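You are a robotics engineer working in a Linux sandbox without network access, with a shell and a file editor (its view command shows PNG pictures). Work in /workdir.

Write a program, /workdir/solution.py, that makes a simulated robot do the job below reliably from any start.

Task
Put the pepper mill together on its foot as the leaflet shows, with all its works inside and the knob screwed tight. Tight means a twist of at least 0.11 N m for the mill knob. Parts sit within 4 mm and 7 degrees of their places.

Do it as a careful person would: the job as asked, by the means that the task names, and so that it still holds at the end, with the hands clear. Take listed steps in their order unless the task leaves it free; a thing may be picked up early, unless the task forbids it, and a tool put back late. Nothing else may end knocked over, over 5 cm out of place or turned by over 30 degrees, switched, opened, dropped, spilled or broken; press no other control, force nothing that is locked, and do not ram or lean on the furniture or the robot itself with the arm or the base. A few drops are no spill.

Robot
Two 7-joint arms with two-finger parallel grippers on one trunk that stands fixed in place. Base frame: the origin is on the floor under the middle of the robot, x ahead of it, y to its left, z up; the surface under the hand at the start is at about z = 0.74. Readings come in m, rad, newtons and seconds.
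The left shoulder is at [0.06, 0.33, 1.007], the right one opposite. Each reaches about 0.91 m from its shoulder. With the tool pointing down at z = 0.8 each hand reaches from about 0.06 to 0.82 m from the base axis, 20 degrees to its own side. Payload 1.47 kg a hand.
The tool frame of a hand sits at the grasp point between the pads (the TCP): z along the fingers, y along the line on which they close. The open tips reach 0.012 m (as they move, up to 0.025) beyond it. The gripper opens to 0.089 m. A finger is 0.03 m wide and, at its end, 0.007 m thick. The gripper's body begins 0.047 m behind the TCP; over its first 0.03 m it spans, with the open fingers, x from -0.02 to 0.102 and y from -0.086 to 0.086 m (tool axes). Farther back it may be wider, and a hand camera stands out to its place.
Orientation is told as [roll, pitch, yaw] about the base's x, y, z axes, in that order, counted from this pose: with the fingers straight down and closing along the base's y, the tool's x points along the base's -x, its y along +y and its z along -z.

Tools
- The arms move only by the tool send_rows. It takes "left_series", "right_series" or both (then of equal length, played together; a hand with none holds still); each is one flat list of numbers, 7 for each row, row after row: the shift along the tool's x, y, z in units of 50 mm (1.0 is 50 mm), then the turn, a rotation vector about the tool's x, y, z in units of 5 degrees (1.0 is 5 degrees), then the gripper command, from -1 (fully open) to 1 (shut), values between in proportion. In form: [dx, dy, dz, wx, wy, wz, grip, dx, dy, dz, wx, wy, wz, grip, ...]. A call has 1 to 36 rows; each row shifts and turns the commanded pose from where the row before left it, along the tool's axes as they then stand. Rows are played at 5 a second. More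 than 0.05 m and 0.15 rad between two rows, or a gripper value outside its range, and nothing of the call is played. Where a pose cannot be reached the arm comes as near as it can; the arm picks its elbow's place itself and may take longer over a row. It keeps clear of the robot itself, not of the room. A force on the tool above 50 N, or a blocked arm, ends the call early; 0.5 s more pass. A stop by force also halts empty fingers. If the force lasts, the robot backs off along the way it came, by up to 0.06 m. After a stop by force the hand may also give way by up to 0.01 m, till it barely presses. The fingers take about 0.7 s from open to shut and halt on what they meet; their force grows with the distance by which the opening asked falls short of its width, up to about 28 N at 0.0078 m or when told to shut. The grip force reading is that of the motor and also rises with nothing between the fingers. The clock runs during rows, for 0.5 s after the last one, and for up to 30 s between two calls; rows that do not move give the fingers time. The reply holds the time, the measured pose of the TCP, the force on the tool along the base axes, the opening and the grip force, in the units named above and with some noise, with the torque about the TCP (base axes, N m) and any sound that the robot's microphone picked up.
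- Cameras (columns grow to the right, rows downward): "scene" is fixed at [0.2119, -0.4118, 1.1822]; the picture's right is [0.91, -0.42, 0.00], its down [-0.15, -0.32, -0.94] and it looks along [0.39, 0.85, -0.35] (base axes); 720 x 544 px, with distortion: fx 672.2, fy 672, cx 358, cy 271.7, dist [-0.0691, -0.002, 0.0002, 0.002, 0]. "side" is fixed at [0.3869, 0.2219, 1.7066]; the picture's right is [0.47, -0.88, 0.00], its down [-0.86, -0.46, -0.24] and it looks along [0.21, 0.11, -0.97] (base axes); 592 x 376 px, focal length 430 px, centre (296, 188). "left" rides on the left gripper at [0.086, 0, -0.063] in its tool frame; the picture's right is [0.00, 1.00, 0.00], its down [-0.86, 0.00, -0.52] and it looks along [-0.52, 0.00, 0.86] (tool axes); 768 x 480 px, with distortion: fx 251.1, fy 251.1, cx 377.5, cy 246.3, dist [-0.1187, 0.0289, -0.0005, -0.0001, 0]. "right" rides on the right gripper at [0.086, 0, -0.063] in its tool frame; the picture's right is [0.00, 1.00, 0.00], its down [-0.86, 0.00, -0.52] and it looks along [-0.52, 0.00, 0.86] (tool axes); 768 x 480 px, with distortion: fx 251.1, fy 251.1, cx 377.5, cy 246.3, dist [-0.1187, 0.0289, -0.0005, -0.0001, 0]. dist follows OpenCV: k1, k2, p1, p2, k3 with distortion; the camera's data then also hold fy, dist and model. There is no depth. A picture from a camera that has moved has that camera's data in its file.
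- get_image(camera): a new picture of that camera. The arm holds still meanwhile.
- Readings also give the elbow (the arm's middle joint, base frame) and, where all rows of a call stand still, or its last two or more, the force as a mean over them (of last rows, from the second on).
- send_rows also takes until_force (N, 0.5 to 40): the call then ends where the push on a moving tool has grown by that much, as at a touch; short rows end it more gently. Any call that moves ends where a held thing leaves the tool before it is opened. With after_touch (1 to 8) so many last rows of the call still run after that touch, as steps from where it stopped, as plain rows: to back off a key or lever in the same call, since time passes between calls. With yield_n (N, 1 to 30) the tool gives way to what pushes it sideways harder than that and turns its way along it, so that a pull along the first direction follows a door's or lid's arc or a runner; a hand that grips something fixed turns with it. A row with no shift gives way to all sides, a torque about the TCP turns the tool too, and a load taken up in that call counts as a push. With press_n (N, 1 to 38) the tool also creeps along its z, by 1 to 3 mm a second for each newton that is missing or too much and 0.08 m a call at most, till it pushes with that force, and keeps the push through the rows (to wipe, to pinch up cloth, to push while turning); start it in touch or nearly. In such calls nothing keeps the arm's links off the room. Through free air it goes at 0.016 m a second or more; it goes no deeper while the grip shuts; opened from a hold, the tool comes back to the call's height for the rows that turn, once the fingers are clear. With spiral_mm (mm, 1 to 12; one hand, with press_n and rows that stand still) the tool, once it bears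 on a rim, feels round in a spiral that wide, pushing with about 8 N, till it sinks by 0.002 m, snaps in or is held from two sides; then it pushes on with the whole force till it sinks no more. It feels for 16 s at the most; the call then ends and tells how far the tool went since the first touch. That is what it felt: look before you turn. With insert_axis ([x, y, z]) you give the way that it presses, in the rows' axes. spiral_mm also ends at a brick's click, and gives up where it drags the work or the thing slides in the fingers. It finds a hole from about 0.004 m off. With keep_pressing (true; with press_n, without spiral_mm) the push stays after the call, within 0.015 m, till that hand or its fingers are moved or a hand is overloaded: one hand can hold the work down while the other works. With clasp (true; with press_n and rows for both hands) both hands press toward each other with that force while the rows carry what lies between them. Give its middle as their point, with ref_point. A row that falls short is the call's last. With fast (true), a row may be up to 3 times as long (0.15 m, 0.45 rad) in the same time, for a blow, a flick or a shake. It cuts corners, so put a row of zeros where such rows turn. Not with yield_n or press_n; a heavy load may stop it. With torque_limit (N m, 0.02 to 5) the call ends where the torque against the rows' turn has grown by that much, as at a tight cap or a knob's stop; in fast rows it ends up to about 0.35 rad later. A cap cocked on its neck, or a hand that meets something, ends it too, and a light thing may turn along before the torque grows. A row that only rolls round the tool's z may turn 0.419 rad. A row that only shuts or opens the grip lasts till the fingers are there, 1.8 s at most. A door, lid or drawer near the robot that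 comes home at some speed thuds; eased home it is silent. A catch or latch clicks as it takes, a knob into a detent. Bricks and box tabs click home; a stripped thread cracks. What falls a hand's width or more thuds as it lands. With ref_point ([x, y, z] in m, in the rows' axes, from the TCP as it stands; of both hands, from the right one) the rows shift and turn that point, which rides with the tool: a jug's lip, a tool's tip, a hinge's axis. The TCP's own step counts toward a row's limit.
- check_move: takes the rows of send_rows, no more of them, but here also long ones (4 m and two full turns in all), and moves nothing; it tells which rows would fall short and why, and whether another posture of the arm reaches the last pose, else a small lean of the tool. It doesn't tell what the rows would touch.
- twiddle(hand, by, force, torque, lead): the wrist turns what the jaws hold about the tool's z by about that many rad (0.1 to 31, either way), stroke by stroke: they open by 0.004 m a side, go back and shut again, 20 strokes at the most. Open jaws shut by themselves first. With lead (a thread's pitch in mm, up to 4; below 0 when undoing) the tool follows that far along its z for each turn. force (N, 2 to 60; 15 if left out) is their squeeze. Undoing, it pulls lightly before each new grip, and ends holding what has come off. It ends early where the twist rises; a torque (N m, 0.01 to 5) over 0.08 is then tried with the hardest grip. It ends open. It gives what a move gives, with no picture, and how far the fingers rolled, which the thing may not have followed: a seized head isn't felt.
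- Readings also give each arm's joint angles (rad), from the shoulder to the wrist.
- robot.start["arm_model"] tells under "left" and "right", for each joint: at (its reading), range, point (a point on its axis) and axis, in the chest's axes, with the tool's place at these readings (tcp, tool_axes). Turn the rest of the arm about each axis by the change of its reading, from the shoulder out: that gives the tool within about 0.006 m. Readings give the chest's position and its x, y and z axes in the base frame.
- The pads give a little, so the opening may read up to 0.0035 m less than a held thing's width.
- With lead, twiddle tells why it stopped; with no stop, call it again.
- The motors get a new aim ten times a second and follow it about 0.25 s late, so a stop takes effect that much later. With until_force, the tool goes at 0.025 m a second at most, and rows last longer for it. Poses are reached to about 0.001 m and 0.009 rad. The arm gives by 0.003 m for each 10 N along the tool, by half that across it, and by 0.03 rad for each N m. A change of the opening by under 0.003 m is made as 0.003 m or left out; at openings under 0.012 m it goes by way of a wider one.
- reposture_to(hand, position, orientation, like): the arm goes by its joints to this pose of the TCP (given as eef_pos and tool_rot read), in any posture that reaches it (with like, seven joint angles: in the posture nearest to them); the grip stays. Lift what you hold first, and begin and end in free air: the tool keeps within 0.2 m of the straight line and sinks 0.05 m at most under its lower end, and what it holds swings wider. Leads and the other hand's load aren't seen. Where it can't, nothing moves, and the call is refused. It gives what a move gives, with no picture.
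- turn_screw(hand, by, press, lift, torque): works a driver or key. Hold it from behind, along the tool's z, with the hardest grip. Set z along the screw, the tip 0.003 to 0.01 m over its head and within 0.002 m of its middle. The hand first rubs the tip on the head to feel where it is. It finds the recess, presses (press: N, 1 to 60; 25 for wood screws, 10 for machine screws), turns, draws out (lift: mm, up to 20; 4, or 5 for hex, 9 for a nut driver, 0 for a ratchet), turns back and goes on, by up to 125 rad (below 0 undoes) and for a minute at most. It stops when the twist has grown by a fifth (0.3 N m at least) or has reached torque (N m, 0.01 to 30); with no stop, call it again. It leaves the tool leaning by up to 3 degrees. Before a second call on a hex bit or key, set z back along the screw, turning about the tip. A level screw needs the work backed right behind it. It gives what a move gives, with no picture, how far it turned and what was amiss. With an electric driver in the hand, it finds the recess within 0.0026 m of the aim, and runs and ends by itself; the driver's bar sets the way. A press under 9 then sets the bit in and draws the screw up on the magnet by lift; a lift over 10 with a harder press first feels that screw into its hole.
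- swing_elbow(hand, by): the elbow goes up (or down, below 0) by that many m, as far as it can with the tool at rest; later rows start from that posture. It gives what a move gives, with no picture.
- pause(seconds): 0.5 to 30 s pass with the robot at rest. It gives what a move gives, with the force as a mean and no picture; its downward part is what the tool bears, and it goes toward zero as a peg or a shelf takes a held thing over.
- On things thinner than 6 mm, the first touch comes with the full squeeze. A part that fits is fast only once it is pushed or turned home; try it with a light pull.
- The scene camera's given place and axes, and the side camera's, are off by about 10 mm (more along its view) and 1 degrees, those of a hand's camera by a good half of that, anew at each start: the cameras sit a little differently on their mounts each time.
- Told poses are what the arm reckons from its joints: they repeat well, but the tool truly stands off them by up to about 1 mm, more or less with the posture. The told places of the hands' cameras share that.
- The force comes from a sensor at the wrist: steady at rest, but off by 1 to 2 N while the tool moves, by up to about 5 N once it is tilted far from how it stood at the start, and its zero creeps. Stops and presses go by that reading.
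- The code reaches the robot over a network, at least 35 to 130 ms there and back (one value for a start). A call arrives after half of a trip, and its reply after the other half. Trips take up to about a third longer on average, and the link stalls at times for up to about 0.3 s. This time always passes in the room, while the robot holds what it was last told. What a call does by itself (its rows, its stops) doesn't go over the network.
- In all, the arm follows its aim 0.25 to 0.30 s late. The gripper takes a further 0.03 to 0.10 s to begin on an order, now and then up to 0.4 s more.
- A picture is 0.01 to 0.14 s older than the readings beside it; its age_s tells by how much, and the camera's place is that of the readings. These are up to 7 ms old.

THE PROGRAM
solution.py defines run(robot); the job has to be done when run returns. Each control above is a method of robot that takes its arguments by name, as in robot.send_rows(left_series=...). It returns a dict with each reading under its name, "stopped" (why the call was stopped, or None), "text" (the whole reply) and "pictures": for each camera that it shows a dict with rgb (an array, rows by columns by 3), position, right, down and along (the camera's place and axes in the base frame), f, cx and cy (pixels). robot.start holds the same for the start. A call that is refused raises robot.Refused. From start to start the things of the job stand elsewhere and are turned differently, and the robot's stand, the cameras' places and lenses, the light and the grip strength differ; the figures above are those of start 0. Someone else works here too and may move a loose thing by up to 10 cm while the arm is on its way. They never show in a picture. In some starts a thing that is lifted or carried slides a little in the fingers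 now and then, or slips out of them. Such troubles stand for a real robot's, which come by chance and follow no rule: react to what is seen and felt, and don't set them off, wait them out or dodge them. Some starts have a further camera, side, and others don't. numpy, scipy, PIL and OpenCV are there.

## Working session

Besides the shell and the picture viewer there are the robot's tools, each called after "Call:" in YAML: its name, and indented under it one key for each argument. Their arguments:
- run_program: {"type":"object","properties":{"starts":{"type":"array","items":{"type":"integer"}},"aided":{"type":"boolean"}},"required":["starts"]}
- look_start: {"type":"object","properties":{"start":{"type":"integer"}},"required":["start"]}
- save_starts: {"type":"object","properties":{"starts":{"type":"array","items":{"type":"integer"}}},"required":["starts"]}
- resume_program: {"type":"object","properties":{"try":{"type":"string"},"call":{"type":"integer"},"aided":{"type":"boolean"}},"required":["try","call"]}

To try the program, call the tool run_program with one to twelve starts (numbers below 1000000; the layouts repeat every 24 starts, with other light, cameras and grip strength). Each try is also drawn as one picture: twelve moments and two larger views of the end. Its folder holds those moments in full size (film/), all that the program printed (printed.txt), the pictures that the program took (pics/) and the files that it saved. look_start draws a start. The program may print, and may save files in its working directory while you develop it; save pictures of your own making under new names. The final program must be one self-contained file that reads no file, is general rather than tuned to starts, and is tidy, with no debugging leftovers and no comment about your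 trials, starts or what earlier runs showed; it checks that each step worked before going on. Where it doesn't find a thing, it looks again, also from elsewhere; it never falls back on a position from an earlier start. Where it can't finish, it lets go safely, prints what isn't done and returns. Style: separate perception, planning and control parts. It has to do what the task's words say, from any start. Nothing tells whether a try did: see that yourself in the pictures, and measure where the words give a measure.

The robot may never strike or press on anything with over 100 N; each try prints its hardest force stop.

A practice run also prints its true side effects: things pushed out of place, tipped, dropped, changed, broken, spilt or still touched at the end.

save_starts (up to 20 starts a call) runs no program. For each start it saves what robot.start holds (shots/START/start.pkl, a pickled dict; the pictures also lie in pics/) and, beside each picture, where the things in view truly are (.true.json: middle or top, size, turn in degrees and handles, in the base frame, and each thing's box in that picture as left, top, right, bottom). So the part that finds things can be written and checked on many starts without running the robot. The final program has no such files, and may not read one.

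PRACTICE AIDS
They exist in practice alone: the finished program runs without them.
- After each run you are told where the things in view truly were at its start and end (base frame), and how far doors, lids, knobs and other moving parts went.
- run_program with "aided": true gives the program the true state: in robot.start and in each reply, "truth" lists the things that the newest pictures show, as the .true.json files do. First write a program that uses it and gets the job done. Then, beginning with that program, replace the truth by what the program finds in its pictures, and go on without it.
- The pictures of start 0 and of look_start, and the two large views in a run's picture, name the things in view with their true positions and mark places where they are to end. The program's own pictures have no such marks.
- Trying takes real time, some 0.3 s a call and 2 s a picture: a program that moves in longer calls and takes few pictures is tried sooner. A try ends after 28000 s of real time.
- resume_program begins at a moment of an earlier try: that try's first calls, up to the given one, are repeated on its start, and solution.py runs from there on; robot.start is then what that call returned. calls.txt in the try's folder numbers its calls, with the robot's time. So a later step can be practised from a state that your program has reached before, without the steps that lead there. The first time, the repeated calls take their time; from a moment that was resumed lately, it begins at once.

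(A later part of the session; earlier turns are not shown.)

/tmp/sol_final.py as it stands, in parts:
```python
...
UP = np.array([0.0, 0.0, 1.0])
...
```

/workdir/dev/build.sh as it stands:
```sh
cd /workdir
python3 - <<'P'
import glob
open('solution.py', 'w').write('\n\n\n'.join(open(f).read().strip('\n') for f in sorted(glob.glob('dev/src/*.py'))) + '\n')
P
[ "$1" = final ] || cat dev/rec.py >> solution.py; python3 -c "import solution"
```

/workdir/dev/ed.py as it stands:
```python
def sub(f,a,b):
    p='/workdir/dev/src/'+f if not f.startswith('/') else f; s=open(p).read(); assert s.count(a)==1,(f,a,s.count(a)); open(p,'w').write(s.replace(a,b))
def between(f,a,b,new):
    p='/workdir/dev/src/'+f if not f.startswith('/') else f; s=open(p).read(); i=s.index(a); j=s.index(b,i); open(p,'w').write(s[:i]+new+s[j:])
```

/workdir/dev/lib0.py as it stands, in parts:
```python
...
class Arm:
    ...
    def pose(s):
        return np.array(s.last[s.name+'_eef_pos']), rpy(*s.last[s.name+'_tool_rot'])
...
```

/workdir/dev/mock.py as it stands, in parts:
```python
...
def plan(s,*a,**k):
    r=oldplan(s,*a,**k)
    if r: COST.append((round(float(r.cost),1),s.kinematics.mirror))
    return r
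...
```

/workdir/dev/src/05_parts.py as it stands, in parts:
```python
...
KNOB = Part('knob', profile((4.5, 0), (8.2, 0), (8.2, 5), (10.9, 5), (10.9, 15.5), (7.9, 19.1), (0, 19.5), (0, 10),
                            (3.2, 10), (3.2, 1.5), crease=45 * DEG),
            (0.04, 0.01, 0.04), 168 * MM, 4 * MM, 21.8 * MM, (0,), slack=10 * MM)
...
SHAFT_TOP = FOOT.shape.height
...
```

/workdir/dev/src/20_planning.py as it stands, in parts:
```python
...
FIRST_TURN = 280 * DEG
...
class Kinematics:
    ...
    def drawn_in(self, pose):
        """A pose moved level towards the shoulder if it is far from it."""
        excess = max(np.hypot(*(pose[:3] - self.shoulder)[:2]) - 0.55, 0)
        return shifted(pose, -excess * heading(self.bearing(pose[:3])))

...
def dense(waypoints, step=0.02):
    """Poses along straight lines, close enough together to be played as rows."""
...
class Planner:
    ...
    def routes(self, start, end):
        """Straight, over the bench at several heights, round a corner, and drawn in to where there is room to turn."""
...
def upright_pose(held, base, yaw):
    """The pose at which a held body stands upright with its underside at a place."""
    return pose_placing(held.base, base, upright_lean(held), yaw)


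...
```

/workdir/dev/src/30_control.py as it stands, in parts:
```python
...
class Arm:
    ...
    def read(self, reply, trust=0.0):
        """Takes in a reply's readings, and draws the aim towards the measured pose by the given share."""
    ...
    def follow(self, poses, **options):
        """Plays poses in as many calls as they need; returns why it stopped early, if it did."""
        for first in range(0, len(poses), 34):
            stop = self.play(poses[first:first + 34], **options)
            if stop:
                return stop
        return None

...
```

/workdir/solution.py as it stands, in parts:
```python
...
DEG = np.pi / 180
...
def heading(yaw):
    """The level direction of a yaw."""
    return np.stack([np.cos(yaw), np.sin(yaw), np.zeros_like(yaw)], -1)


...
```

```bash
cd /workdir; python3 - <<'E'
import sys; sys.path.insert(0,'dev')
from ed import *
between('20_planning.py','    def drawn_in(','    def bearing(','''    def drawn_in(self, pose):
        """A pose near to a given one at which the arm is at ease: not stretched, not wound up, the fingers down."""
        bearing, excess = self.bearing(pose[:3]), max(np.hypot(*(pose[:3] - self.shoulder)[:2]) - 0.55, 0)
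        return np.r_[pose[:3] - excess * heading(bearing), 0, bearing - np.clip(bearing - pose[4], 35 * DEG, 325 * DEG)]

''')
E
sh dev/build.sh final; python3 dev/t_k125b.py; grep -n "" solution.py | awk 'length>125'
```

```text
None 0.016225337982177734
(np.float64(2.607765711514914), array([  0.79,   0.5 ,   0.83,  38.  , -31.85]), 82) 0.27951979637145996
38 8 85 ease -0.22 89 [-0.27  0.94  0.07  1.52  0.24  0.03  2.8 ] arm 54 0 hand 15 89
38 -2 85 ease -0.15 89 [-0.38  0.95  0.22  1.48  0.4   0.1   2.41] arm 54 0 hand 19 0
38 -12 85 ease -0.03 89 [-0.45  0.97  0.28  1.43  0.51  0.22  2.1 ] arm 54 0 hand 19 0
38 -22 85 ease 0.12 89 [-0.49  0.99  0.29  1.35  0.57  0.37  1.89] arm 54 0 hand 19 0
38 -32 83 ease 0.16 0 [-0.56  0.71  0.42  1.47 -0.72  0.41 -2.57] arm 54 0 hand 19 0
38 -42 82 ease 0.16 0 [-0.56  0.71  0.42  1.47 -0.72  0.41 -2.57] arm 54 0 hand 19 0
38 -52 80 ease 0.16 0 [-0.56  0.71  0.42  1.47 -0.72  0.41 -2.57] arm 54 0 hand 19 0
38 -342 35 ease -0.12 39 [-0.41  0.96  0.16  1.44 -0.91  0.13 -2.31] arm 54 39 hand 7 39
20 -2 85 ease 0.16 0 [-0.56  0.71  0.42  1.47 -0.72  0.41 -2.57] arm 39 89 hand 8 89
20 -12 85 ease 0.16 0 [-0.56  0.71  0.42  1.47 -0.72  0.41 -2.57] arm 45 89 hand 15 89
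20 -22 85 ease 0.16 0 [-0.56  0.71  0.42  1.47 -0.72  0.41 -2.57] arm 49 89 hand 19 0
20 -32 83 ease 0.16 0 [-0.56  0.71  0.42  1.47 -0.72  0.41 -2.57] arm 53 87 hand 19 0
20 -42 82 ease 0.13 82 [-0.35  1.17  0.13  0.68  0.2   1.12  2.03] arm 54 0 hand 19 0
20 -52 80 ease -1.45 79 [-0.35  1.34  0.15  0.37  0.19  1.31  1.88] arm 54 0 hand 19 0
-20 -182 57 ease 0.16 0 [-0.56  0.71  0.42  1.47 -0.72  0.41 -2.57] arm 39 61 hand 8 61
-20 -192 55 ease 0.16 0 [-0.56  0.71  0.42  1.47 -0.72  0.41 -2.57] arm 45 59 hand 14 43
-20 -202 54 ease 0.16 0 [-0.56  0.71  0.42  1.47 -0.72  0.41 -2.57] arm 49 58 hand 7 42
-20 -212 52 ease 0.16 0 [-0.56  0.71  0.42  1.47 -0.72  0.41 -2.57] arm 53 56 hand -4 44
-40 -162 61 ease -0.25 64 [-0.21  0.9  -0.07  1.54 -0.42 -0.    0.5 ] arm 54 0 hand 9 65
-40 -172 59 ease -0.24 61 [-0.38  0.88  0.15  1.57 -0.19  0.01  0.01] arm 54 0 hand 16 63
-40 -182 57 ease -0.23 61 [-0.52  0.98  0.34  1.53 -0.    0.02 -0.45] arm 54 0 hand 19 0
-40 -192 55 ease -0.12 59 [-0.62  1.01  0.47  1.48  0.15  0.13 -0.82] arm 54 0 hand 19 0
-40 -202 54 ease 0.04 58 [-0.66  1.04  0.52  1.4   0.25  0.29 -1.1 ] arm 54 0 hand 19 0
-40 -212 52 ease 0.16 0 [-0.56  0.71  0.42  1.47 -0.72  0.41 -2.57] arm 54 0 hand 19 0
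-40 -222 50 ease 0.16 0 [-0.56  0.71  0.42  1.47 -0.72  0.41 -2.57] arm 54 0 hand 19 0
-40 -232 48 ease 0.16 0 [-0.56  0.71  0.42  1.47 -0.72  0.41 -2.57] arm 54 0 hand 19 0
```

```bash
cd /workdir; (UNSURE=1 timeout 560 python3 dev/mock.py 0 12 > /tmp/mockA.txt 2>&1 & UNSURE=1 timeout 560 python3 dev/mock.py 12 24 > /tmp/mockB.txt 2>&1; wait); cat /tmp/mockA.txt /tmp/mockB.txt
```

```text
0 site [0.53 0.22] hold [1.5] worst 2.5 {'foot': 1} 26s
Setback: the knob cannot be brought over the shaft.
1 site [0.52 0.24] hold [1.5] worst 3.9 {'foot': 1, 'guide': 1, 'knob': 1} 32s
Setback: the knob cannot be brought over the shaft.
2 site [0.52 0.2 ] hold [1.4] worst 4.5 {'foot': 1, 'knob': 1} 30s
3 site [0.53 0.27] hold [1.7] worst 6.1 {'foot': 1, 'burr': 1, 'knob': 1} 34s
4 site [0.53 0.27] hold [1.7] worst 3.1 {'foot': 1} 30s
5 site [0.52 0.24] hold [1.5] worst 3.7 {'foot': 1} 29s
6 site [0.53 0.27] hold [1.7] worst 5.5 {'foot': 1, 'knob': 1} 29s
7 site [0.53 0.24] hold [1.5] worst 10.6 {'foot': 1, 'knob': 1} 26s
8 site [0.53 0.26] hold [1.6] worst 2.2 {'foot': 1, 'knob': 1} 29s
9 site [0.53 0.26] hold [1.6] worst 3.6 {'foot': 1, 'guide': 1} 29s
Setback: the knob cannot be brought over the shaft.
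10 site [0.52 0.14] hold [1.5] worst 4.4 {'foot': 1, 'knob': 1} 30s
11 site [0.53 0.27] hold [1.7] worst 3.3 {'disc': 1, 'foot': 1} 30s
12 site [0.53 0.25] hold [1.6] worst 4.7 {'foot': 1} 26s
13 site [0.53 0.24] hold [1.5] worst 2.3 {'foot': 1} 28s
14 site [0.52 0.28] hold [1.7] worst 2.5 {'foot': 1} 28s
Setback: the knob cannot be brought over the shaft.
15 site [0.53 0.26] hold [1.6] worst 2.9 {'foot': 1, 'knob': 1} 34s
16 site [0.53 0.27] hold [1.7] worst 5.8 {'foot': 1, 'knob': 1} 29s
17 site [0.55 0.26] hold [1.7] worst 2.5 {'foot': 1} 30s
18 site [0.53 0.27] hold [1.7] worst 2.4 {'foot': 1} 29s
19 site [0.54 0.26] hold [1.7] worst 2.2 {'foot': 1} 29s
Setback: the knob cannot be brought over the shaft.
20 site [0.51 0.17] hold [1.3] worst 2.5 {'knob': 1} 29s
21 site [0.53 0.22] hold [1.5] worst 6.3 {'foot': 1} 26s
22 site [0.52 0.24] hold [2.0] worst 4.0 {'foot': 1} 26s
Setback: the knob cannot be brought over the shaft.
23 site [0.53 0.18] hold [1.3] worst 5.8 {'foot': 1, 'knob': 1} 31s
```

```bash
cd /workdir; python3 - <<'E'
s=open('dev/mock.py').read()
s=s.replace("    if r: COST.append","""    if not r and os.environ.get('WHY') and J.part is KNOB:
        pose,joints,goals=a[:3]; np.set_printoptions(precision=2,suppress=True,linewidth=200); print('from',pose,joints)
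        for yaw in s.kinematics.bearing(J.scene.foot_base)-np.arange(-25,75,10)*DEG:
            g=[upright_pose(J.load,J.scene.foot_base+SHAFT_TOP*UP+0.025*UP,y) for y in (yaw,yaw-FIRST_TURN)]
            route=list(s.routes(pose,g[0]))[3]; tr,ease,_=s.kinematics.follow(joints,np.concatenate([route,dense(g)])[None])
            print(round((s.kinematics.bearing(J.scene.foot_base)-yaw)/DEG),round(ease.min(),2),ease.argmin()-len(route),tr[0,len(route)],tr[0,-1])
    if r: COST.append""")
open('dev/mock.py','w').write(s)
E
(WHY=1 UNSURE=1 python3 dev/mock.py 1,2 > /tmp/mockA.txt 2>&1 & WHY=1 UNSURE=1 python3 dev/mock.py 10,20 > /tmp/mockB.txt 2>&1; wait); cat /tmp/mockA.txt /tmp/mockB.txt
```

```text
from [ 0.72  0.32  0.8   0.   -4.12] [-0.57  1.88  2.14  1.26 -2.08  1.98 -0.49]
-25 -99.92 -1 [ 0.23  2.06  3.05  2.04 -3.05  3.02  3.05] [-0.49  1.96  2.54  1.9  -1.79  2.58 -0.44]
-15 -77.75 -1 [ 0.21  2.06  3.05  2.03 -3.05  3.02  3.05] [-0.5   1.96  2.53  1.9  -1.78  2.57 -0.61]
-5 -54.31 -1 [ 0.2   2.06  3.05  2.03 -3.05  3.01  3.05] [-0.51  1.95  2.52  1.9  -1.77  2.56 -0.78]
5 -34.76 0 [ 0.18  2.06  3.05  2.03 -3.05  3.01  3.05] [-0.52  1.94  2.51  1.9  -1.76  2.55 -0.95]
15 -28.64 0 [ 0.12  2.06  3.05  2.02 -2.89  3.    3.05] [-0.54  1.93  2.49  1.89 -1.74  2.53 -1.12]
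25 -26.99 -3 [ 0.04  2.06  3.05  2.01 -2.66  2.97  3.05] [-0.56  1.92  2.47  1.89 -1.72  2.51 -1.29]
35 -26.49 -2 [-0.08  2.06  2.95  1.97 -2.38  2.91  3.05] [-0.58  1.9   2.45  1.89 -1.7   2.49 -1.46]
45 -14.04 -2 [-0.25  2.06  2.79  1.93 -2.09  2.79  3.05] [-0.6   1.88  2.42  1.89 -1.68  2.46 -1.63]
55 -0.03 -1 [-0.36  2.04  2.69  1.91 -1.95  2.71  2.99] [-0.62  1.87  2.4   1.89 -1.66  2.44 -1.81]
65 -0.02 -1 [-0.38  2.03  2.66  1.91 -1.92  2.69  2.83] [-0.62  1.86  2.4   1.89 -1.65  2.43 -1.98]
Setback: the knob cannot be brought over the shaft.
1 site [0.52 0.24] hold [1.5] worst 3.9 {'foot': 1, 'guide': 1, 'knob': 1} 32s
from [ 0.72  0.35  0.8   0.   -1.97] [-0.65  1.75  1.96  1.18 -1.9   1.85  1.62]
-25 -110.95 -5 [ 0.3   2.06  3.05  2.   -3.05  3.    3.05] [-0.41  1.95  2.54  1.87 -1.81  2.57 -0.46]
-15 -126.17 -3 [ 0.29  2.06  3.05  2.   -3.05  2.99  3.05] [-0.42  1.94  2.53  1.87 -1.8   2.56 -0.63]
-5 -129.95 -2 [-0.58  1.81  2.35  1.86 -1.63  2.37  3.05] [-0.47  1.91  2.48  1.86 -1.75  2.51 -0.79]
5 -114.57 -2 [-0.85  1.43  2.02  1.87 -1.29  1.95  3.05] [-0.88  1.36  1.97  1.88 -1.24  1.88 -1.01]
15 -96.08 -2 [-0.83  1.46  2.03  1.87 -1.31  1.97  3.05] [-0.82  1.49  2.05  1.87 -1.33  2.   -1.16]
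25 -75.03 -2 [-0.78  1.55  2.1   1.86 -1.38  2.07  3.05] [-0.74  1.62  2.16  1.86 -1.44  2.14 -1.31]
35 -51.62 -2 [-0.74  1.61  2.15  1.86 -1.43  2.14  3.05] [-0.68  1.69  2.22  1.86 -1.5   2.23 -1.47]
45 -26.62 -2 [-0.71  1.66  2.19  1.86 -1.47  2.19  3.05] [-0.66  1.73  2.25  1.86 -1.54  2.27 -1.65]
55 -0.69 -2 [-0.69  1.69  2.22  1.86 -1.5   2.22  3.05] [-0.64  1.74  2.27  1.86 -1.55  2.28 -1.82]
65 0.11 -2 [-0.69  1.69  2.22  1.86 -1.5   2.22  2.89] [-0.65  1.74  2.27  1.86 -1.55  2.28 -1.99]
Setback: the knob cannot be brought over the shaft.
2 site [0.52 0.2 ] hold [1.4] worst 4.5 {'foot': 1, 'knob': 1} 30s
from [ 0.55  0.46  0.8   0.   -1.04] [-1.42  1.66  1.72  1.98 -1.59  1.74  2.64]
-25 -84.37 -2 [-0.14  0.12  0.55  1.91 -0.07  1.13  3.05] [-0.17  0.13  0.58  1.91 -0.08  1.13 -1.25]
-15 -64.12 -2 [-0.26  0.13  0.68  1.91 -0.09  1.13  3.05] [-0.46  0.16  0.9   1.91 -0.14  1.13 -1.38]
-5 -43.84 -2 [-0.4   0.15  0.83  1.91 -0.12  1.13  3.05] [-0.84  0.41  1.39  1.89 -0.44  1.21 -1.34]
5 -36.74 -8 [-0.57  0.19  1.03  1.91 -0.18  1.14  3.05] [-0.84  0.92  1.7   1.84 -0.91  1.51 -1.2 ]
15 -31.93 -6 [-0.76  0.3   1.27  1.9  -0.31  1.17  3.05] [-0.78  1.16  1.83  1.82 -1.11  1.7  -1.28]
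25 -26.99 -5 [-0.87  0.54  1.49  1.88 -0.56  1.26  3.05] [-0.74  1.3   1.91  1.81 -1.21  1.82 -1.41]
35 -20.85 -2 [-0.85  0.88  1.68  1.84 -0.88  1.48  3.05] [-0.68  1.43  2.    1.8  -1.32  1.95 -1.55]
45 -8.21 -2 [-0.76  1.22  1.86  1.81 -1.15  1.75  3.05] [-0.62  1.55  2.09  1.79 -1.42  2.07 -1.7 ]
55 0.04 -1 [-0.73  1.31  1.92  1.8  -1.22  1.84  2.96] [-0.6   1.58  2.12  1.79 -1.45  2.11 -1.87]
65 0.21 -1 [-0.72  1.32  1.93  1.8  -1.24  1.85  2.79] [-0.59  1.59  2.13  1.79 -1.45  2.12 -2.04]
Setback: the knob cannot be brought over the shaft.
10 site [0.52 0.14] hold [1.5] worst 4.4 {'foot': 1, 'knob': 1} 30s
from [ 0.58  0.47  0.8   0.   -1.04] [-1.35  1.32  1.5   1.84 -1.35  1.44  2.57]
-25 -79.57 -1 [-0.71  0.05  1.06  2.01 -0.05  1.11  3.05] [-0.74  0.06  1.09  2.   -0.06  1.11 -1.27]
-15 -57.43 -1 [-0.76  0.05  1.11  2.01 -0.05  1.11  3.05] [-1.    0.13  1.38  2.   -0.14  1.12 -1.38]
-5 -34.51 -1 [-0.83  0.07  1.19  2.01 -0.07  1.11  3.05] [-1.04  0.7   1.68  1.96 -0.72  1.35 -1.13]
5 -24.11 -7 [-0.95  0.1   1.31  2.01 -0.1   1.11  3.05] [-0.95  1.06  1.82  1.92 -1.01  1.61 -1.12]
15 -20.98 -5 [-1.08  0.24  1.5   2.   -0.26  1.14  3.05] [-0.89  1.22  1.9   1.91 -1.12  1.74 -1.23]
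25 -17.49 -3 [-1.08  0.48  1.6   1.98 -0.51  1.22  3.05] [-0.85  1.32  1.95  1.9  -1.2   1.84 -1.37]
35 -12.85 -2 [-1.03  0.76  1.7   1.95 -0.77  1.39  3.05] [-0.8   1.43  2.02  1.89 -1.28  1.94 -1.51]
45 -0.04 -1 [-0.97  1.    1.8   1.93 -0.96  1.56  3.05] [-0.75  1.52  2.08  1.88 -1.35  2.03 -1.67]
55 0.12 -1 [-0.96  1.03  1.81  1.92 -0.98  1.58  2.88] [-0.75  1.53  2.08  1.88 -1.36  2.04 -1.84]
65 0.28 -1 [-0.95  1.05  1.82  1.92 -1.    1.6   2.72] [-0.74  1.54  2.09  1.88 -1.36  2.05 -2.01]
Setback: the knob cannot be brought over the shaft.
20 site [0.51 0.17] hold [1.3] worst 2.5 {'knob': 1} 30s
```

```bash
cd /workdir; cat dev/src/20_planning.py
```

```text
# ======================================================================================
# Planning
# ======================================================================================

LEAST_CLEARANCE = 4 * MM
JAW_ROOM = 16 * MM
ANY_LEAN = (0, SLANT, 20 * DEG, -20 * DEG, -40 * DEG)
RIGHTING_LEANS = np.array([-72, -66, -60, -50, -35, -20, 0, 15, 28, 40, 43, 46]) * DEG
SETTING_SPANS = np.array([(-78, 56), (-71, 50), (-62, 46), (-52, 39)]) * DEG
FIRST_TURN = 280 * DEG
# Where to try a part that does not slide on at once, from where it was aimed.
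PROBES = np.vstack([np.zeros(3), 2.2 * MM * heading(np.arange(6) * 60 * DEG)])
# Spheres that cover the forearm: how far back from the wrist, how far to the side, and the radius.
FOREARM = np.array([(270, 0, 68), (205, -8, 66), (165, 25, 55), (120, 58, 42), (80, 70, 40), (40, 72, 42), (0, 65, 50),
                    (0, 20, 54), (0, -25, 54)]) * MM


class Kinematics:
    """Foresees an arm's joints along paths, many at a time."""

    def __init__(self, start, side):
        model, chest = start['arm_model'][side], np.array(start['chest axes']).T
        self.rest, self.limits = np.array(model['at']), np.array(model['range'])
        self.points = np.array(model['point']) @ chest.T + start['chest position']
        self.directions = unit(np.array(model['axis']) @ chest.T)
        self.tcp = chest @ model['tcp'] + start['chest position']
        self.tool = Rotation.from_matrix(chest @ np.array(model['tool_axes']).T).as_matrix()
        self.crosses = np.cross(np.eye(3), self.directions[:, None])
        self.shoulder, self.mirror = self.points[0], 1 if side == 'left' else -1

    def chain(self, joints):
        """A point on each joint's axis and its direction, the TCP and the tool's axes."""
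        spin, shift = np.tile(np.eye(3), (len(joints), 1, 1)), np.zeros((len(joints), 3))
        points, directions = np.empty((2, len(joints), 7, 3))
        for index, cross in enumerate(self.crosses):
            points[:, index], directions[:, index] = spin @ self.points[index] + shift, spin @ self.directions[index]
            angle = (joints[:, index] - self.rest[index])[:, None, None]
            spin = spin @ (np.eye(3) + np.sin(angle) * cross + (1 - np.cos(angle)) * (cross @ cross))
            shift = points[:, index] - spin @ self.points[index]
        return points, directions, spin @ self.tcp + shift, spin @ self.tool

    def towards(self, joints, poses):
        """The least change of the joints that brings the tool to poses nearby, and how far it misses them."""
        wanted = tool_axes(poses)
        for _ in range(3):
            points, directions, tcp, axes = self.chain(joints)
            error = np.c_[poses[:, :3] - tcp, 0.15 * np.cross(axes, wanted, axis=1).sum(2)]
            slopes = np.concatenate([np.cross(directions, tcp[:, None] - points), 0.3 * directions], 2)
            pull = np.linalg.solve(slopes.transpose(0, 2, 1) @ slopes + 2e-4 * np.eye(6), error[..., None])
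            joints = np.clip(joints + (slopes @ pull)[..., 0], *self.limits.T)
        return joints, np.linalg.norm(error, axis=1)

    def follow(self, joints, paths):
        """For each pose of each path: the joints, how far they are from any limit, and spheres that cover the arm."""
        joints, track, misses = np.broadcast_to(joints, (len(paths), 7)), [], []
        for poses in paths.transpose(1, 0, 2):
            joints, miss = self.towards(joints, poses)
            track.append(joints)
            misses.append(miss)
        track, misses = np.stack(track, 1), np.stack(misses, 1)
        to_limit = np.minimum(track - self.limits[:, 0], self.limits[:, 1] - track).min(2) - 0.05
        ease = np.min([to_limit, track[..., 3] - 0.55, np.abs(track[..., 5]) - 0.25, 1 - misses / 0.002], 0)
        points, directions, _, _ = self.chain(track.reshape(-1, 7))
        elbow, wrist, forearm, across = points[:, 3], points[:, 5], directions[:, 4], self.mirror * directions[:, 5]
        forearm = forearm * np.sign((forearm * (wrist - elbow)).sum(1, keepdims=True))
        covers = [(elbow, 0.095), (points[:, 6], 0.05), ((wrist + points[:, 6]) / 2, 0.055)]
        covers += [(wrist - back * forearm + side * across, radius) for back, side, radius in FOREARM]
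        spheres = np.stack([np.c_[centre, np.full(len(centre), radius)] for centre, radius in covers], 1)
        return track, ease, spheres.reshape(*paths.shape[:2], -1, 4)

    def within_reach(self, poses):
        """Poses drawn level towards the shoulder where the wrist would be too far from it."""
        wrist = poses[:, :3] - 0.247 * tool_axes(poses)[:, :, 2] - self.shoulder
        far, most = np.hypot(*wrist[:, :2].T), np.sqrt(np.maximum(0.7 ** 2 - wrist[:, 2] ** 2, 0))
        return poses - np.c_[wrist[:, :2] * np.maximum(1 - most / far, 0)[:, None], np.zeros((len(poses), 3))]

    def drawn_in(self, pose):
        """A pose near to a given one at which the arm is at ease: not stretched, not wound up, the fingers down."""
        bearing, excess = self.bearing(pose[:3]), max(np.hypot(*(pose[:3] - self.shoulder)[:2]) - 0.55, 0)
        return np.r_[pose[:3] - excess * heading(bearing), 0, bearing - np.clip(bearing - pose[4], 35 * DEG, 325 * DEG)]

    def bearing(self, point):
        """The yaw from the shoulder to a point."""
        return np.arctan2(*(point - self.shoulder)[1::-1])

    def yaws(self, point):
        """The yaws that the wrist allows over a point."""
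        return self.bearing(point) - np.arange(5, 360, 10) * DEG


def hand_spheres(gap, held=None):
    """Spheres (x, y, z, radius) in the tool's frame that cover the hand, and those of its fingers and load."""
    hand = [(0, y, -70, 24) for y in (-28, 0, 28)] + [(0, y, z, 38) for y in (-14, 14) for z in (-110, -140)]
    hand += [(0, 0, z, 48) for z in (-180, -220, -255, -285)]
    hand += [(-36, 0, -99, 26), (50, 0, -110, 9), (68, 0, -99, 9)]
    hand += [(92, y, -81, 18) for y in (-8, 8)]
    inner, tip, fingers = gap / 2 / MM, fingertip(gap) / MM, []
    for side in (-1, 1):
        hand += [(0, side * (inner + 22), -62, 20), (0, side * (inner + 10), -38, 17)]
        fingers += [(x, side * (inner + 3.5), tip - 4, 4.5) for x in (-11, -4, 4, 11)]
        fingers += [(x, side * (inner + 6), tip - z, 7) for x in (-9, 0, 9) for z in (15, 27, 39)]
    fingers = np.array(fingers) * MM
    if held:
        points = held.shape.surface[0][::12] @ held.axes.T + held.base
        fingers = np.vstack([fingers, np.c_[points, np.full(len(points), 3 * MM)]])
    return np.array(hand) * MM, fingers


def carried(spheres, poses):
    """Spheres of the tool's frame in the room, for each pose."""
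    centres = spheres[:, :3] @ np.swapaxes(tool_axes(poses), -1, -2) + poses[..., None, :3]
    return np.concatenate([centres, np.broadcast_to(spheres[:, 3:], (*centres.shape[:-1], 1))], -1)


def posts(body):
    """Upright cylinders (radius, height), standing on the bench, that cover a body."""
    if not body.upright:
        return [(body.spread, body.highest - body.lowest)]
    corners = body.shape.start[body.shape.start[:, 0] > 0]
    sizes = np.digitize(corners[:, 0], (4 * MM, 18 * MM), right=True)
    return [corners[sizes == size].max(0) for size in np.unique(sizes)]


class Room:
    """The distance to the nearest thing on the bench, for every place over it."""

    def __init__(self, bench, top, heights, earlier=None):
        if earlier:  # a thing is no higher than it was seen to be at most before
            heights = np.where(earlier.heights > 0, np.minimum(earlier.heights, heights), heights)
        self.bench, self.top, self.heights = bench, top, heights
        self.cells, self.levels = bench_grid(CELL), np.arange(0, 0.45, CELL)
        self.fixed = ndimage.distance_transform_edt(self.levels >= heights[..., None]).astype(np.float32) * CELL
        self.before_edge = np.maximum(ndimage.distance_transform_edt(~top & (heights == 0)) - 0.5, 0) * CELL

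    def field(self, bodies):
        """The distances with these bodies on the bench as well."""
        distance = self.fixed.copy()
        for body in bodies:
            level = np.linalg.norm((self.cells - body.middle)[..., :2], axis=2)
            near = level < 0.16
            for radius, height in posts(body):
                distance[near] = np.minimum(distance[near], np.hypot(np.maximum(level[near] - radius, 0)[:, None],
                                                                     np.maximum(self.levels - height, 0)))
        return distance

    def gaps(self, field, spheres):
        index = (spheres[..., :3] - self.cells[0, 0] - self.bench * UP) / CELL
        return ndimage.map_coordinates(field, np.moveaxis(index, -1, 0), order=1, mode='nearest') - spheres[..., 3]

    def clearance(self, field, spheres, fingers=None):
        """The least gap to any thing; all but the fingers also keep off the bench itself."""
        index = np.moveaxis(spheres[..., :2] - self.cells[0, 0, :2], -1, 0) / CELL
        before_edge = ndimage.map_coordinates(self.before_edge, index, order=1, mode='nearest')
        to_bench = np.hypot(before_edge, np.maximum(spheres[..., 2] - self.bench, 0)) - spheres[..., 3]
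        least = np.minimum(self.gaps(field, spheres), to_bench + np.clip(to_bench, 0, 0.01)).min(-1)
        return least if fingers is None else np.minimum(least, self.gaps(field, fingers).min(-1))

    def spots(self, bodies, to_things, to_edge):
        """Places on the bench at least so far from all things and from its edge, and how much room each has."""
        space = self.field(bodies)[..., 0]
        free = (space >= to_things) & (ndimage.distance_transform_edt(self.top) * CELL >= to_edge)
        free[:, 1::2] = False
        return self.cells[free] + self.bench * UP, space[free]


def dense(waypoints, step=0.02):
    """Poses along straight lines, close enough together to be played as rows."""
    poses = [waypoints[0][None]]
    for start, goal in zip(waypoints, waypoints[1:]):
        way = goal - start
        count = int(np.ceil(max(np.linalg.norm(way[:3]), 0.2 * np.hypot(*way[3:])) / step - 1e-9))
        poses.append(np.linspace(start, goal, max(count, 1) + 1)[1:])
    return np.vstack(poses)


def padded(paths):
    """Paths as one array, the shorter ones staying at their last pose."""
    length = max(map(len, paths))
    return np.array([np.vstack([path, np.tile(path[-1], (length - len(path), 1))]) for path in paths])


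@dataclass
class Goal:
    """Poses to pass at the end of a route, close to the work, and what it costs to choose them."""
    poses: list
    cost: float = 0.0
    detail: object = None  # what the goal is about: the body to take or the spot to set it on


@dataclass
class Plan:
    """A chosen goal and the poses that lead to its first one."""
    goal: Goal
    route: np.ndarray
    cost: float


class Planner:
    """Chooses among goals, and finds a way there on which arm, hand and load touch nothing."""

    def __init__(self, kinematics, room):
        self.kinematics, self.room = kinematics, room

    def routes(self, start, end):
        """Straight, over the bench at several heights, round a corner, and drawn in to where there is room to turn."""
        def raised(height):
            return [np.r_[pose[:2], max(pose[2], self.room.bench + height), pose[3:]] for pose in (start, end)]

        yield dense([start, end])
        up, over = raised(0.24)
        near, far = sorted((up, over), key=lambda pose: pose[0])
        corner = np.r_[near[0], far[1], (up + over)[2:] / 2]
        drawn_in = [self.kinematics.drawn_in(pose) for pose in (up, over)]
        for stops in (raised(0.07), raised(0.13), [up, over], [up, corner, over], [up, *drawn_in, over]):
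            route = dense([start, *stops, end])
            route = np.vstack([route[:1], self.kinematics.within_reach(route[1:-1]), route[-1:]])
            yield route if np.abs(np.diff(route, axis=0)).max(initial=0) < 0.1 else dense(route)

    def open_goals(self, goals, field, hand, fingers):
        """The goals at which the hand alone is clear and not far out of reach."""
        if not goals:
            return []
        poses = padded([dense(goal.poses) for goal in goals])
        clearance = self.room.clearance(field, carried(hand, poses), carried(fingers, poses)).min(1)
        flat = poses.reshape(-1, 5)
        excess = np.abs(self.kinematics.within_reach(flat) - flat).reshape(len(goals), -1).max(1)
        return [goal for goal, free in zip(goals, (clearance > LEAST_CLEARANCE) & (excess < 0.03)) if free]

    def rate(self, joints, goals, routes, near_field, far_field, hand, fingers):
        """The cost of each goal with its route; inf where something is touched or a joint runs out.

        A hand that starts close to a thing or to a limit is given a few steps to get away from it.
        """
        approach, close = padded(routes), padded([dense(goal.poses) for goal in goals])
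        paths, split = np.concatenate([approach, close], 1), approach.shape[1]
        _, ease, arm = self.kinematics.follow(joints, paths)
        spheres, tips = np.concatenate([arm, carried(hand, paths)], 2), carried(fingers, paths)
        on_way = self.room.clearance(far_field, spheres[:, :split], tips[:, :split])
        at_work = self.room.clearance(near_field, spheres[:, split:], tips[:, split:]).min(1)
        leaving = np.maximum(1 - np.arange(paths.shape[1]) / 4, 0)
        on_way = (on_way + np.maximum(0.02 - on_way[:, :1], 0) * leaving[:split]).min(1)
        ease = (ease + np.maximum(0.1 - ease[:, :1], 0) * leaving).min(1)
        elbow_low = np.maximum(self.kinematics.shoulder[2] + 0.15 - arm[:, -1, 0, 2], 0)
        costs = (np.maximum(1 - on_way / 0.03, 0) ** 2 * 4 + np.maximum(1 - at_work / 0.025, 0) ** 2 * 4
                 + np.maximum(1 - ease / 0.3, 0) ** 2 * 3 + elbow_low * 5
                 + [goal.cost + 0.01 * len(route) for goal, route in zip(goals, routes)])
        return np.where((np.minimum(on_way, at_work) > LEAST_CLEARANCE) & (ease > 0), costs, np.inf)

    def plan(self, pose, joints, goals, bodies, work, gap, held=None):
        """The best plan from a pose and its joint angles, or None.

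        The route keeps clear of the bodies and of the work; the goal's own poses only of the bodies.
        """
        near_field, far_field = self.room.field(bodies), self.room.field([*bodies, *work])
        hand, fingers = hand_spheres(gap, held)
        options = [(goal, route) for goal in self.open_goals(goals, near_field, hand, fingers)
                   for route in self.routes(pose, goal.poses[0])]
        plans = []
        for first in range(0, len(options), 200):
            goals, routes = zip(*options[first:first + 200])
            costs = self.rate(joints, goals, routes, near_field, far_field, hand, fingers)
            plans += [Plan(goal, route[1:], cost) for goal, route, cost in zip(goals, routes, costs) if cost < np.inf]
        return min(plans, key=lambda plan: plan.cost, default=None)


def viewing_goals(kinematics, body):
    """For each of four sides of a body, poses from which the camera sees it from close by."""
    top = np.r_[body.middle[:2], body.highest]
    stances = list(itertools.product((0.05, 0.09, 0.17), (0, SLANT, -SLANT)))
    return [[Goal([np.r_[top + rise * UP, lean, yaw]], abs(index - 4) / 4 + 12 * rise + abs(lean))
             for index, yaw in enumerate(yaws) for rise, lean in stances]
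            for yaws in np.split(kinematics.yaws(top), 4)]


def grasp_pose(part, body, lean, yaw):
    """The pose at which the fingers' lowest corner stands on the axis of an upright part.

    A fallen part is taken as near to their other corner as may be, since that one is the lowest when it is stood up.
    """
    point, inward = body.base + part.grip_height * body.axis, FINGER_HALF_WIDTH / (2 if part is FOOT else 1)
    depth = fingertip(part.grip_width)
    if not body.upright:
        point, overlap = body.base + (part.girth or part.shape.height / 2) * body.axis, 0.15 * part.grip_width / 2
        room = point[2] - body.lowest - 1.5 * MM - overlap * np.cos(lean)
        inward, depth = FINGER_HALF_WIDTH - np.clip(room / max(abs(np.sin(lean)), 0.01), 0, 22 * MM), depth - overlap
    if body.lying:
        yaw += wrapped(2 * (np.arctan2(body.axis[1], body.axis[0]) - yaw)) / 2
    return pose_placing(np.array([np.sign(lean) * inward, 0, depth]), point, lean, yaw)


def grasp_goal(part, body, lean, yaw, cost):
    """A grasp, reached from a pose at which the fingers are over the part."""
    grasp = grasp_pose(part, body, lean, yaw)
    fingers = body.base[2] + part.grip_height if body.upright else max(body.base[2], body.lowest)
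    return Goal([shifted(grasp, up=body.highest + 0.045 - fingers), grasp], cost, body)


def grasp_goals(kinematics, part, body, leans):
    """Grasps of an upright part, the first leans preferred."""
    return [grasp_goal(part, body, lean, yaw, 0.4 * rank)
            for (rank, lean), yaw in itertools.product(enumerate(leans), kinematics.yaws(body.middle))]


def righting_goals(kinematics, part, body):
    """Grasps of a fallen part, the better the more upright and the more gently the hand can then set it down."""
    goals, yaws = [], kinematics.yaws(body.middle)
    if body.lying:
        yaws = yaws[0] - (yaws[0] - np.arctan2(body.axis[1], body.axis[0]) + np.array([0, np.pi])) % (2 * np.pi)
    for sign, lean, yaw in itertools.product((1, -1) if part.reversible else (1,), RIGHTING_LEANS, yaws):
        either = Body(body.shape, body.middle, sign * body.axis)
        grasp = grasp_pose(part, either, lean, yaw)
        held = either.in_tool(grasp[:3], tool_axes(grasp))
        cost = min(roughness(held, part.grip_width, setting_lean) for setting_lean in setting_leans(held))
        goals.append(grasp_goal(part, either, lean, yaw, cost + strain(lean)))
    return goals


def strain(lean):
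    """The cost of a lean that brings the hand's body close to the bench."""
    return (lean / (70 * DEG)) ** 4


def setting_leans(held):
    """The leans at which to set a held body down: the one that stands it upright, or the nearest that may do."""
    return np.unique(np.clip(upright_lean(held), *SETTING_SPANS.T))


def depths(held, gap, lean):
    """How far a held body and how far the opened hand reach down under the TCP."""
    axes, (hand, _) = tool_axes(np.array([0, 0, 0, lean, 0])), hand_spheres(gap + JAW_ROOM)
    fingers = FINGER_HALF_WIDTH * abs(np.sin(lean)) + (fingertip(gap + JAW_ROOM) + MM) * np.cos(lean)
    return -held.carried(np.zeros(3), axes).lowest, max(fingers, (hand[:, 3] - hand[:, :3] @ axes[2]).max() + 4 * MM)


def roughness(held, gap, lean):
    """The cost of letting go of a body at a lean: it may drop, be tilted, or if squat even tip back."""
    (body, hand), tilt = depths(held, gap, lean), abs(upright_lean(held) - lean)
    tipping = max(tilt - 50 * DEG, 0) * (held.shape.height < 1.5 * held.shape.radius)
    return tilt / (8 * DEG) + tipping / (2 * DEG) + max(hand - body, 0) / (4 * MM) + strain(lean)


def upright_lean(held):
    """The lean of the hand at which a held body is upright."""
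    return np.arctan2(-held.axis[0], -held.axis[2])


def upright_pose(held, base, yaw):
    """The pose at which a held body stands upright with its underside at a place."""
    return pose_placing(held.base, base, upright_lean(held), yaw)


def threading_goals(kinematics, part, held, foot_base):
    """Ways to bring a held part over the shaft, down to its seat, and the hand away again."""
    goals = []
    for yaw in kinematics.yaws(foot_base):
        over = upright_pose(held, foot_base + (SHAFT_TOP + 0.025) * UP, yaw)
        seated = upright_pose(held, foot_base + part.seat * UP, yaw)
        goals.append(Goal([shifted(over, back=0.025 * np.sin(over[3])), over, seated, withdrawn(seated)]))
    return goals


def withdrawn(pose):
    """Where the open hand goes from a part that it has set on the shaft."""
    return shifted(pose, up=0.07) if abs(pose[3]) < 15 * DEG else shifted(pose, up=0.02, back=0.06)


def setting_down_goals(kinematics, held, gap, spots):
    """Poses at which a held body, as upright as may be, or else the hand touches the bench at one of the spots."""
    goals = []
    for (rank, spot), lean in itertools.product(enumerate(spots), setting_leans(held)):
        height, cost = spot[2] + max(depths(held, gap, lean)), 0.05 * rank + roughness(held, gap, lean)
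        for yaw in kinematics.yaws(spot)[1::3]:
            pose = np.r_[pose_placing(held.middle, spot, lean, yaw)[:2], height, lean, yaw]
            goals.append(Goal([shifted(pose, up=0.03), pose, shifted(pose, up=0.06)], cost, spot))
    return goals


def holding_goals(kinematics, foot_base):
    """Poses in which the other hand takes the foot from the side, its body over the bench, its camera off the head."""
    goals = []
    for yaw in kinematics.bearing(foot_base) - np.pi + np.arange(25, 86, 6) * DEG:
        hold = shifted(np.r_[foot_base, -68 * DEG, yaw], up=29 * MM, back=-13 * MM)
        goals.append(Goal([shifted(hold, back=-0.08, up=0.04), shifted(hold, back=-0.05, up=0.01), hold]))
    return goals


def crowds(body, sites):
    """Whether a body stands too near to each of the sites for the mill to be built there."""
    return np.linalg.norm((sites - body.middle)[..., :2], axis=-1) < body.spread + 0.05


def holding_room(holder, site):
    """About how many ways the other hand has to take the foot at a site with room to spare."""
    poses = np.array([goal.poses for goal in holding_goals(holder.kinematics, site)])
    clearance = holder.room.clearance(holder.room.fixed, carried(hand_spheres(WIDEST_GAP)[0], poses)).min(1)
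    return (np.clip(clearance / 0.02, 0, 1) ** 2).sum()


def grasping_room(worker, pose, joints, part, body, others, sites):
    """About how many ways to take a part are left if the mill stands at each of the sites."""
    room, kinematics = worker.room, worker.kinematics
    field, (hand, fingers) = room.field(others), hand_spheres(part.grip_width + JAW_ROOM)
    goals = worker.open_goals(grasp_goals(kinematics, part, body, {*part.leans, SLANT}), field, hand, fingers)
    if not goals:
        return np.zeros(len(sites))
    paths = padded([np.vstack([kinematics.within_reach(dense([pose, goal.poses[0]])), goal.poses]) for goal in goals])
    _, ease, arm = kinematics.follow(joints, paths)
    spheres = np.concatenate([arm[:, -1], carried(hand, paths[:, -1])], 1)
    spheres = spheres[(ease[:, -1] > 0.05) & (room.clearance(field, spheres) > LEAST_CLEARANCE)]
    beside = np.linalg.norm(spheres[None, :, :, :2] - sites[:, None, None, :2], axis=3) - FOOT.shape.radius
    above = spheres[..., 2] - room.bench - SHAFT_TOP
    gaps = np.hypot(np.maximum(beside, 0), np.maximum(above, 0)) - spheres[..., 3]
    return np.clip(gaps.min(2) / 0.03, 0, 1).sum(1)


def mill_sites(worker, holder, pose, joints, foot, loose):
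    """The best places for the mill: both hands reach it, it is in the way of no grasp, and little has to be moved."""
    sites, _ = worker.room.spots([], 0.05, 0.052)
    if foot.upright:
        sites = np.vstack([foot.base, sites])
    from_worker, from_holder = (np.hypot(*(sites - arm.kinematics.shoulder)[:, :2].T) for arm in (worker, holder))
    sites = sites[(np.abs(from_worker - 0.53) < 0.11) & (np.abs(from_holder - 0.65) < 0.12)]
    way = np.linalg.norm(sites - foot.base, axis=1)
    cost = 0.5 * (way > 0) + way + [12 / (0.1 + holding_room(holder, site)) ** 2 for site in sites]
    for index, (part, body) in enumerate(loose.items()):
        ways = grasping_room(worker, pose, joints, part, body, list(loose.values())[index + 1:], sites)
        blocking = 4 / (1 + ways) ** 2
        cost += np.where(crowds(body, sites) & (way > 0), 1.2, blocking - blocking.min(initial=4))
    return sites[np.argsort(cost)[:6]]


def knob_goals(kinematics, part, held, foot_base):
    """Like threading, at the yaws from which the wrist has room for the knob's first turn."""
    goals = []
    for yaw in kinematics.yaws(foot_base)[:5]:
        over, on = (upright_pose(held, foot_base + (SHAFT_TOP + rise) * UP, yaw) for rise in (0.025, 0))
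        goals.append(Goal([over, on, upright_pose(held, foot_base + SHAFT_TOP * UP, yaw - FIRST_TURN)]))
    return goals


def tightening_goals(kinematics, foot_base):
    """Grasps of the knob that has just been started, at the yaws that leave the wrist room both ways."""
    knob = on_mill(KNOB.shape, foot_base, SHAFT_TOP - 1.5 * MM)
    return grasp_goals(kinematics, KNOB, knob, KNOB.leans)[10:26]


def resting_places(planner, part, bodies, old):
    """Roomy places, away from an old one, from which a part can be taken the way it is needed."""
    spots, space = planner.room.spots([*bodies, old], part.shape.radius + 0.025, part.shape.radius + 0.03)
    reach, way = (np.hypot(*(spots - point)[:, :2].T) for point in (planner.kinematics.shoulder, old.middle))
    score = np.minimum(space, 0.09) - np.maximum(np.abs(reach - 0.54) - 0.08, 0) - 0.1 * way - (way < 0.08)
    field, (hand, fingers), chosen = planner.room.field(bodies), hand_spheres(part.grip_width + JAW_ROOM), []
    for spot in spots[np.argsort(-score)[:400]]:
        if len(chosen) < 5 and all(np.linalg.norm(spot - other) > 0.03 for other in chosen):
            goals = grasp_goals(planner.kinematics, part, standing(part.shape, spot, spot[2]), part.leans)
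            if len(planner.open_goals(goals, field, hand, fingers)) >= 6:
                chosen.append(spot)
    return chosen
```

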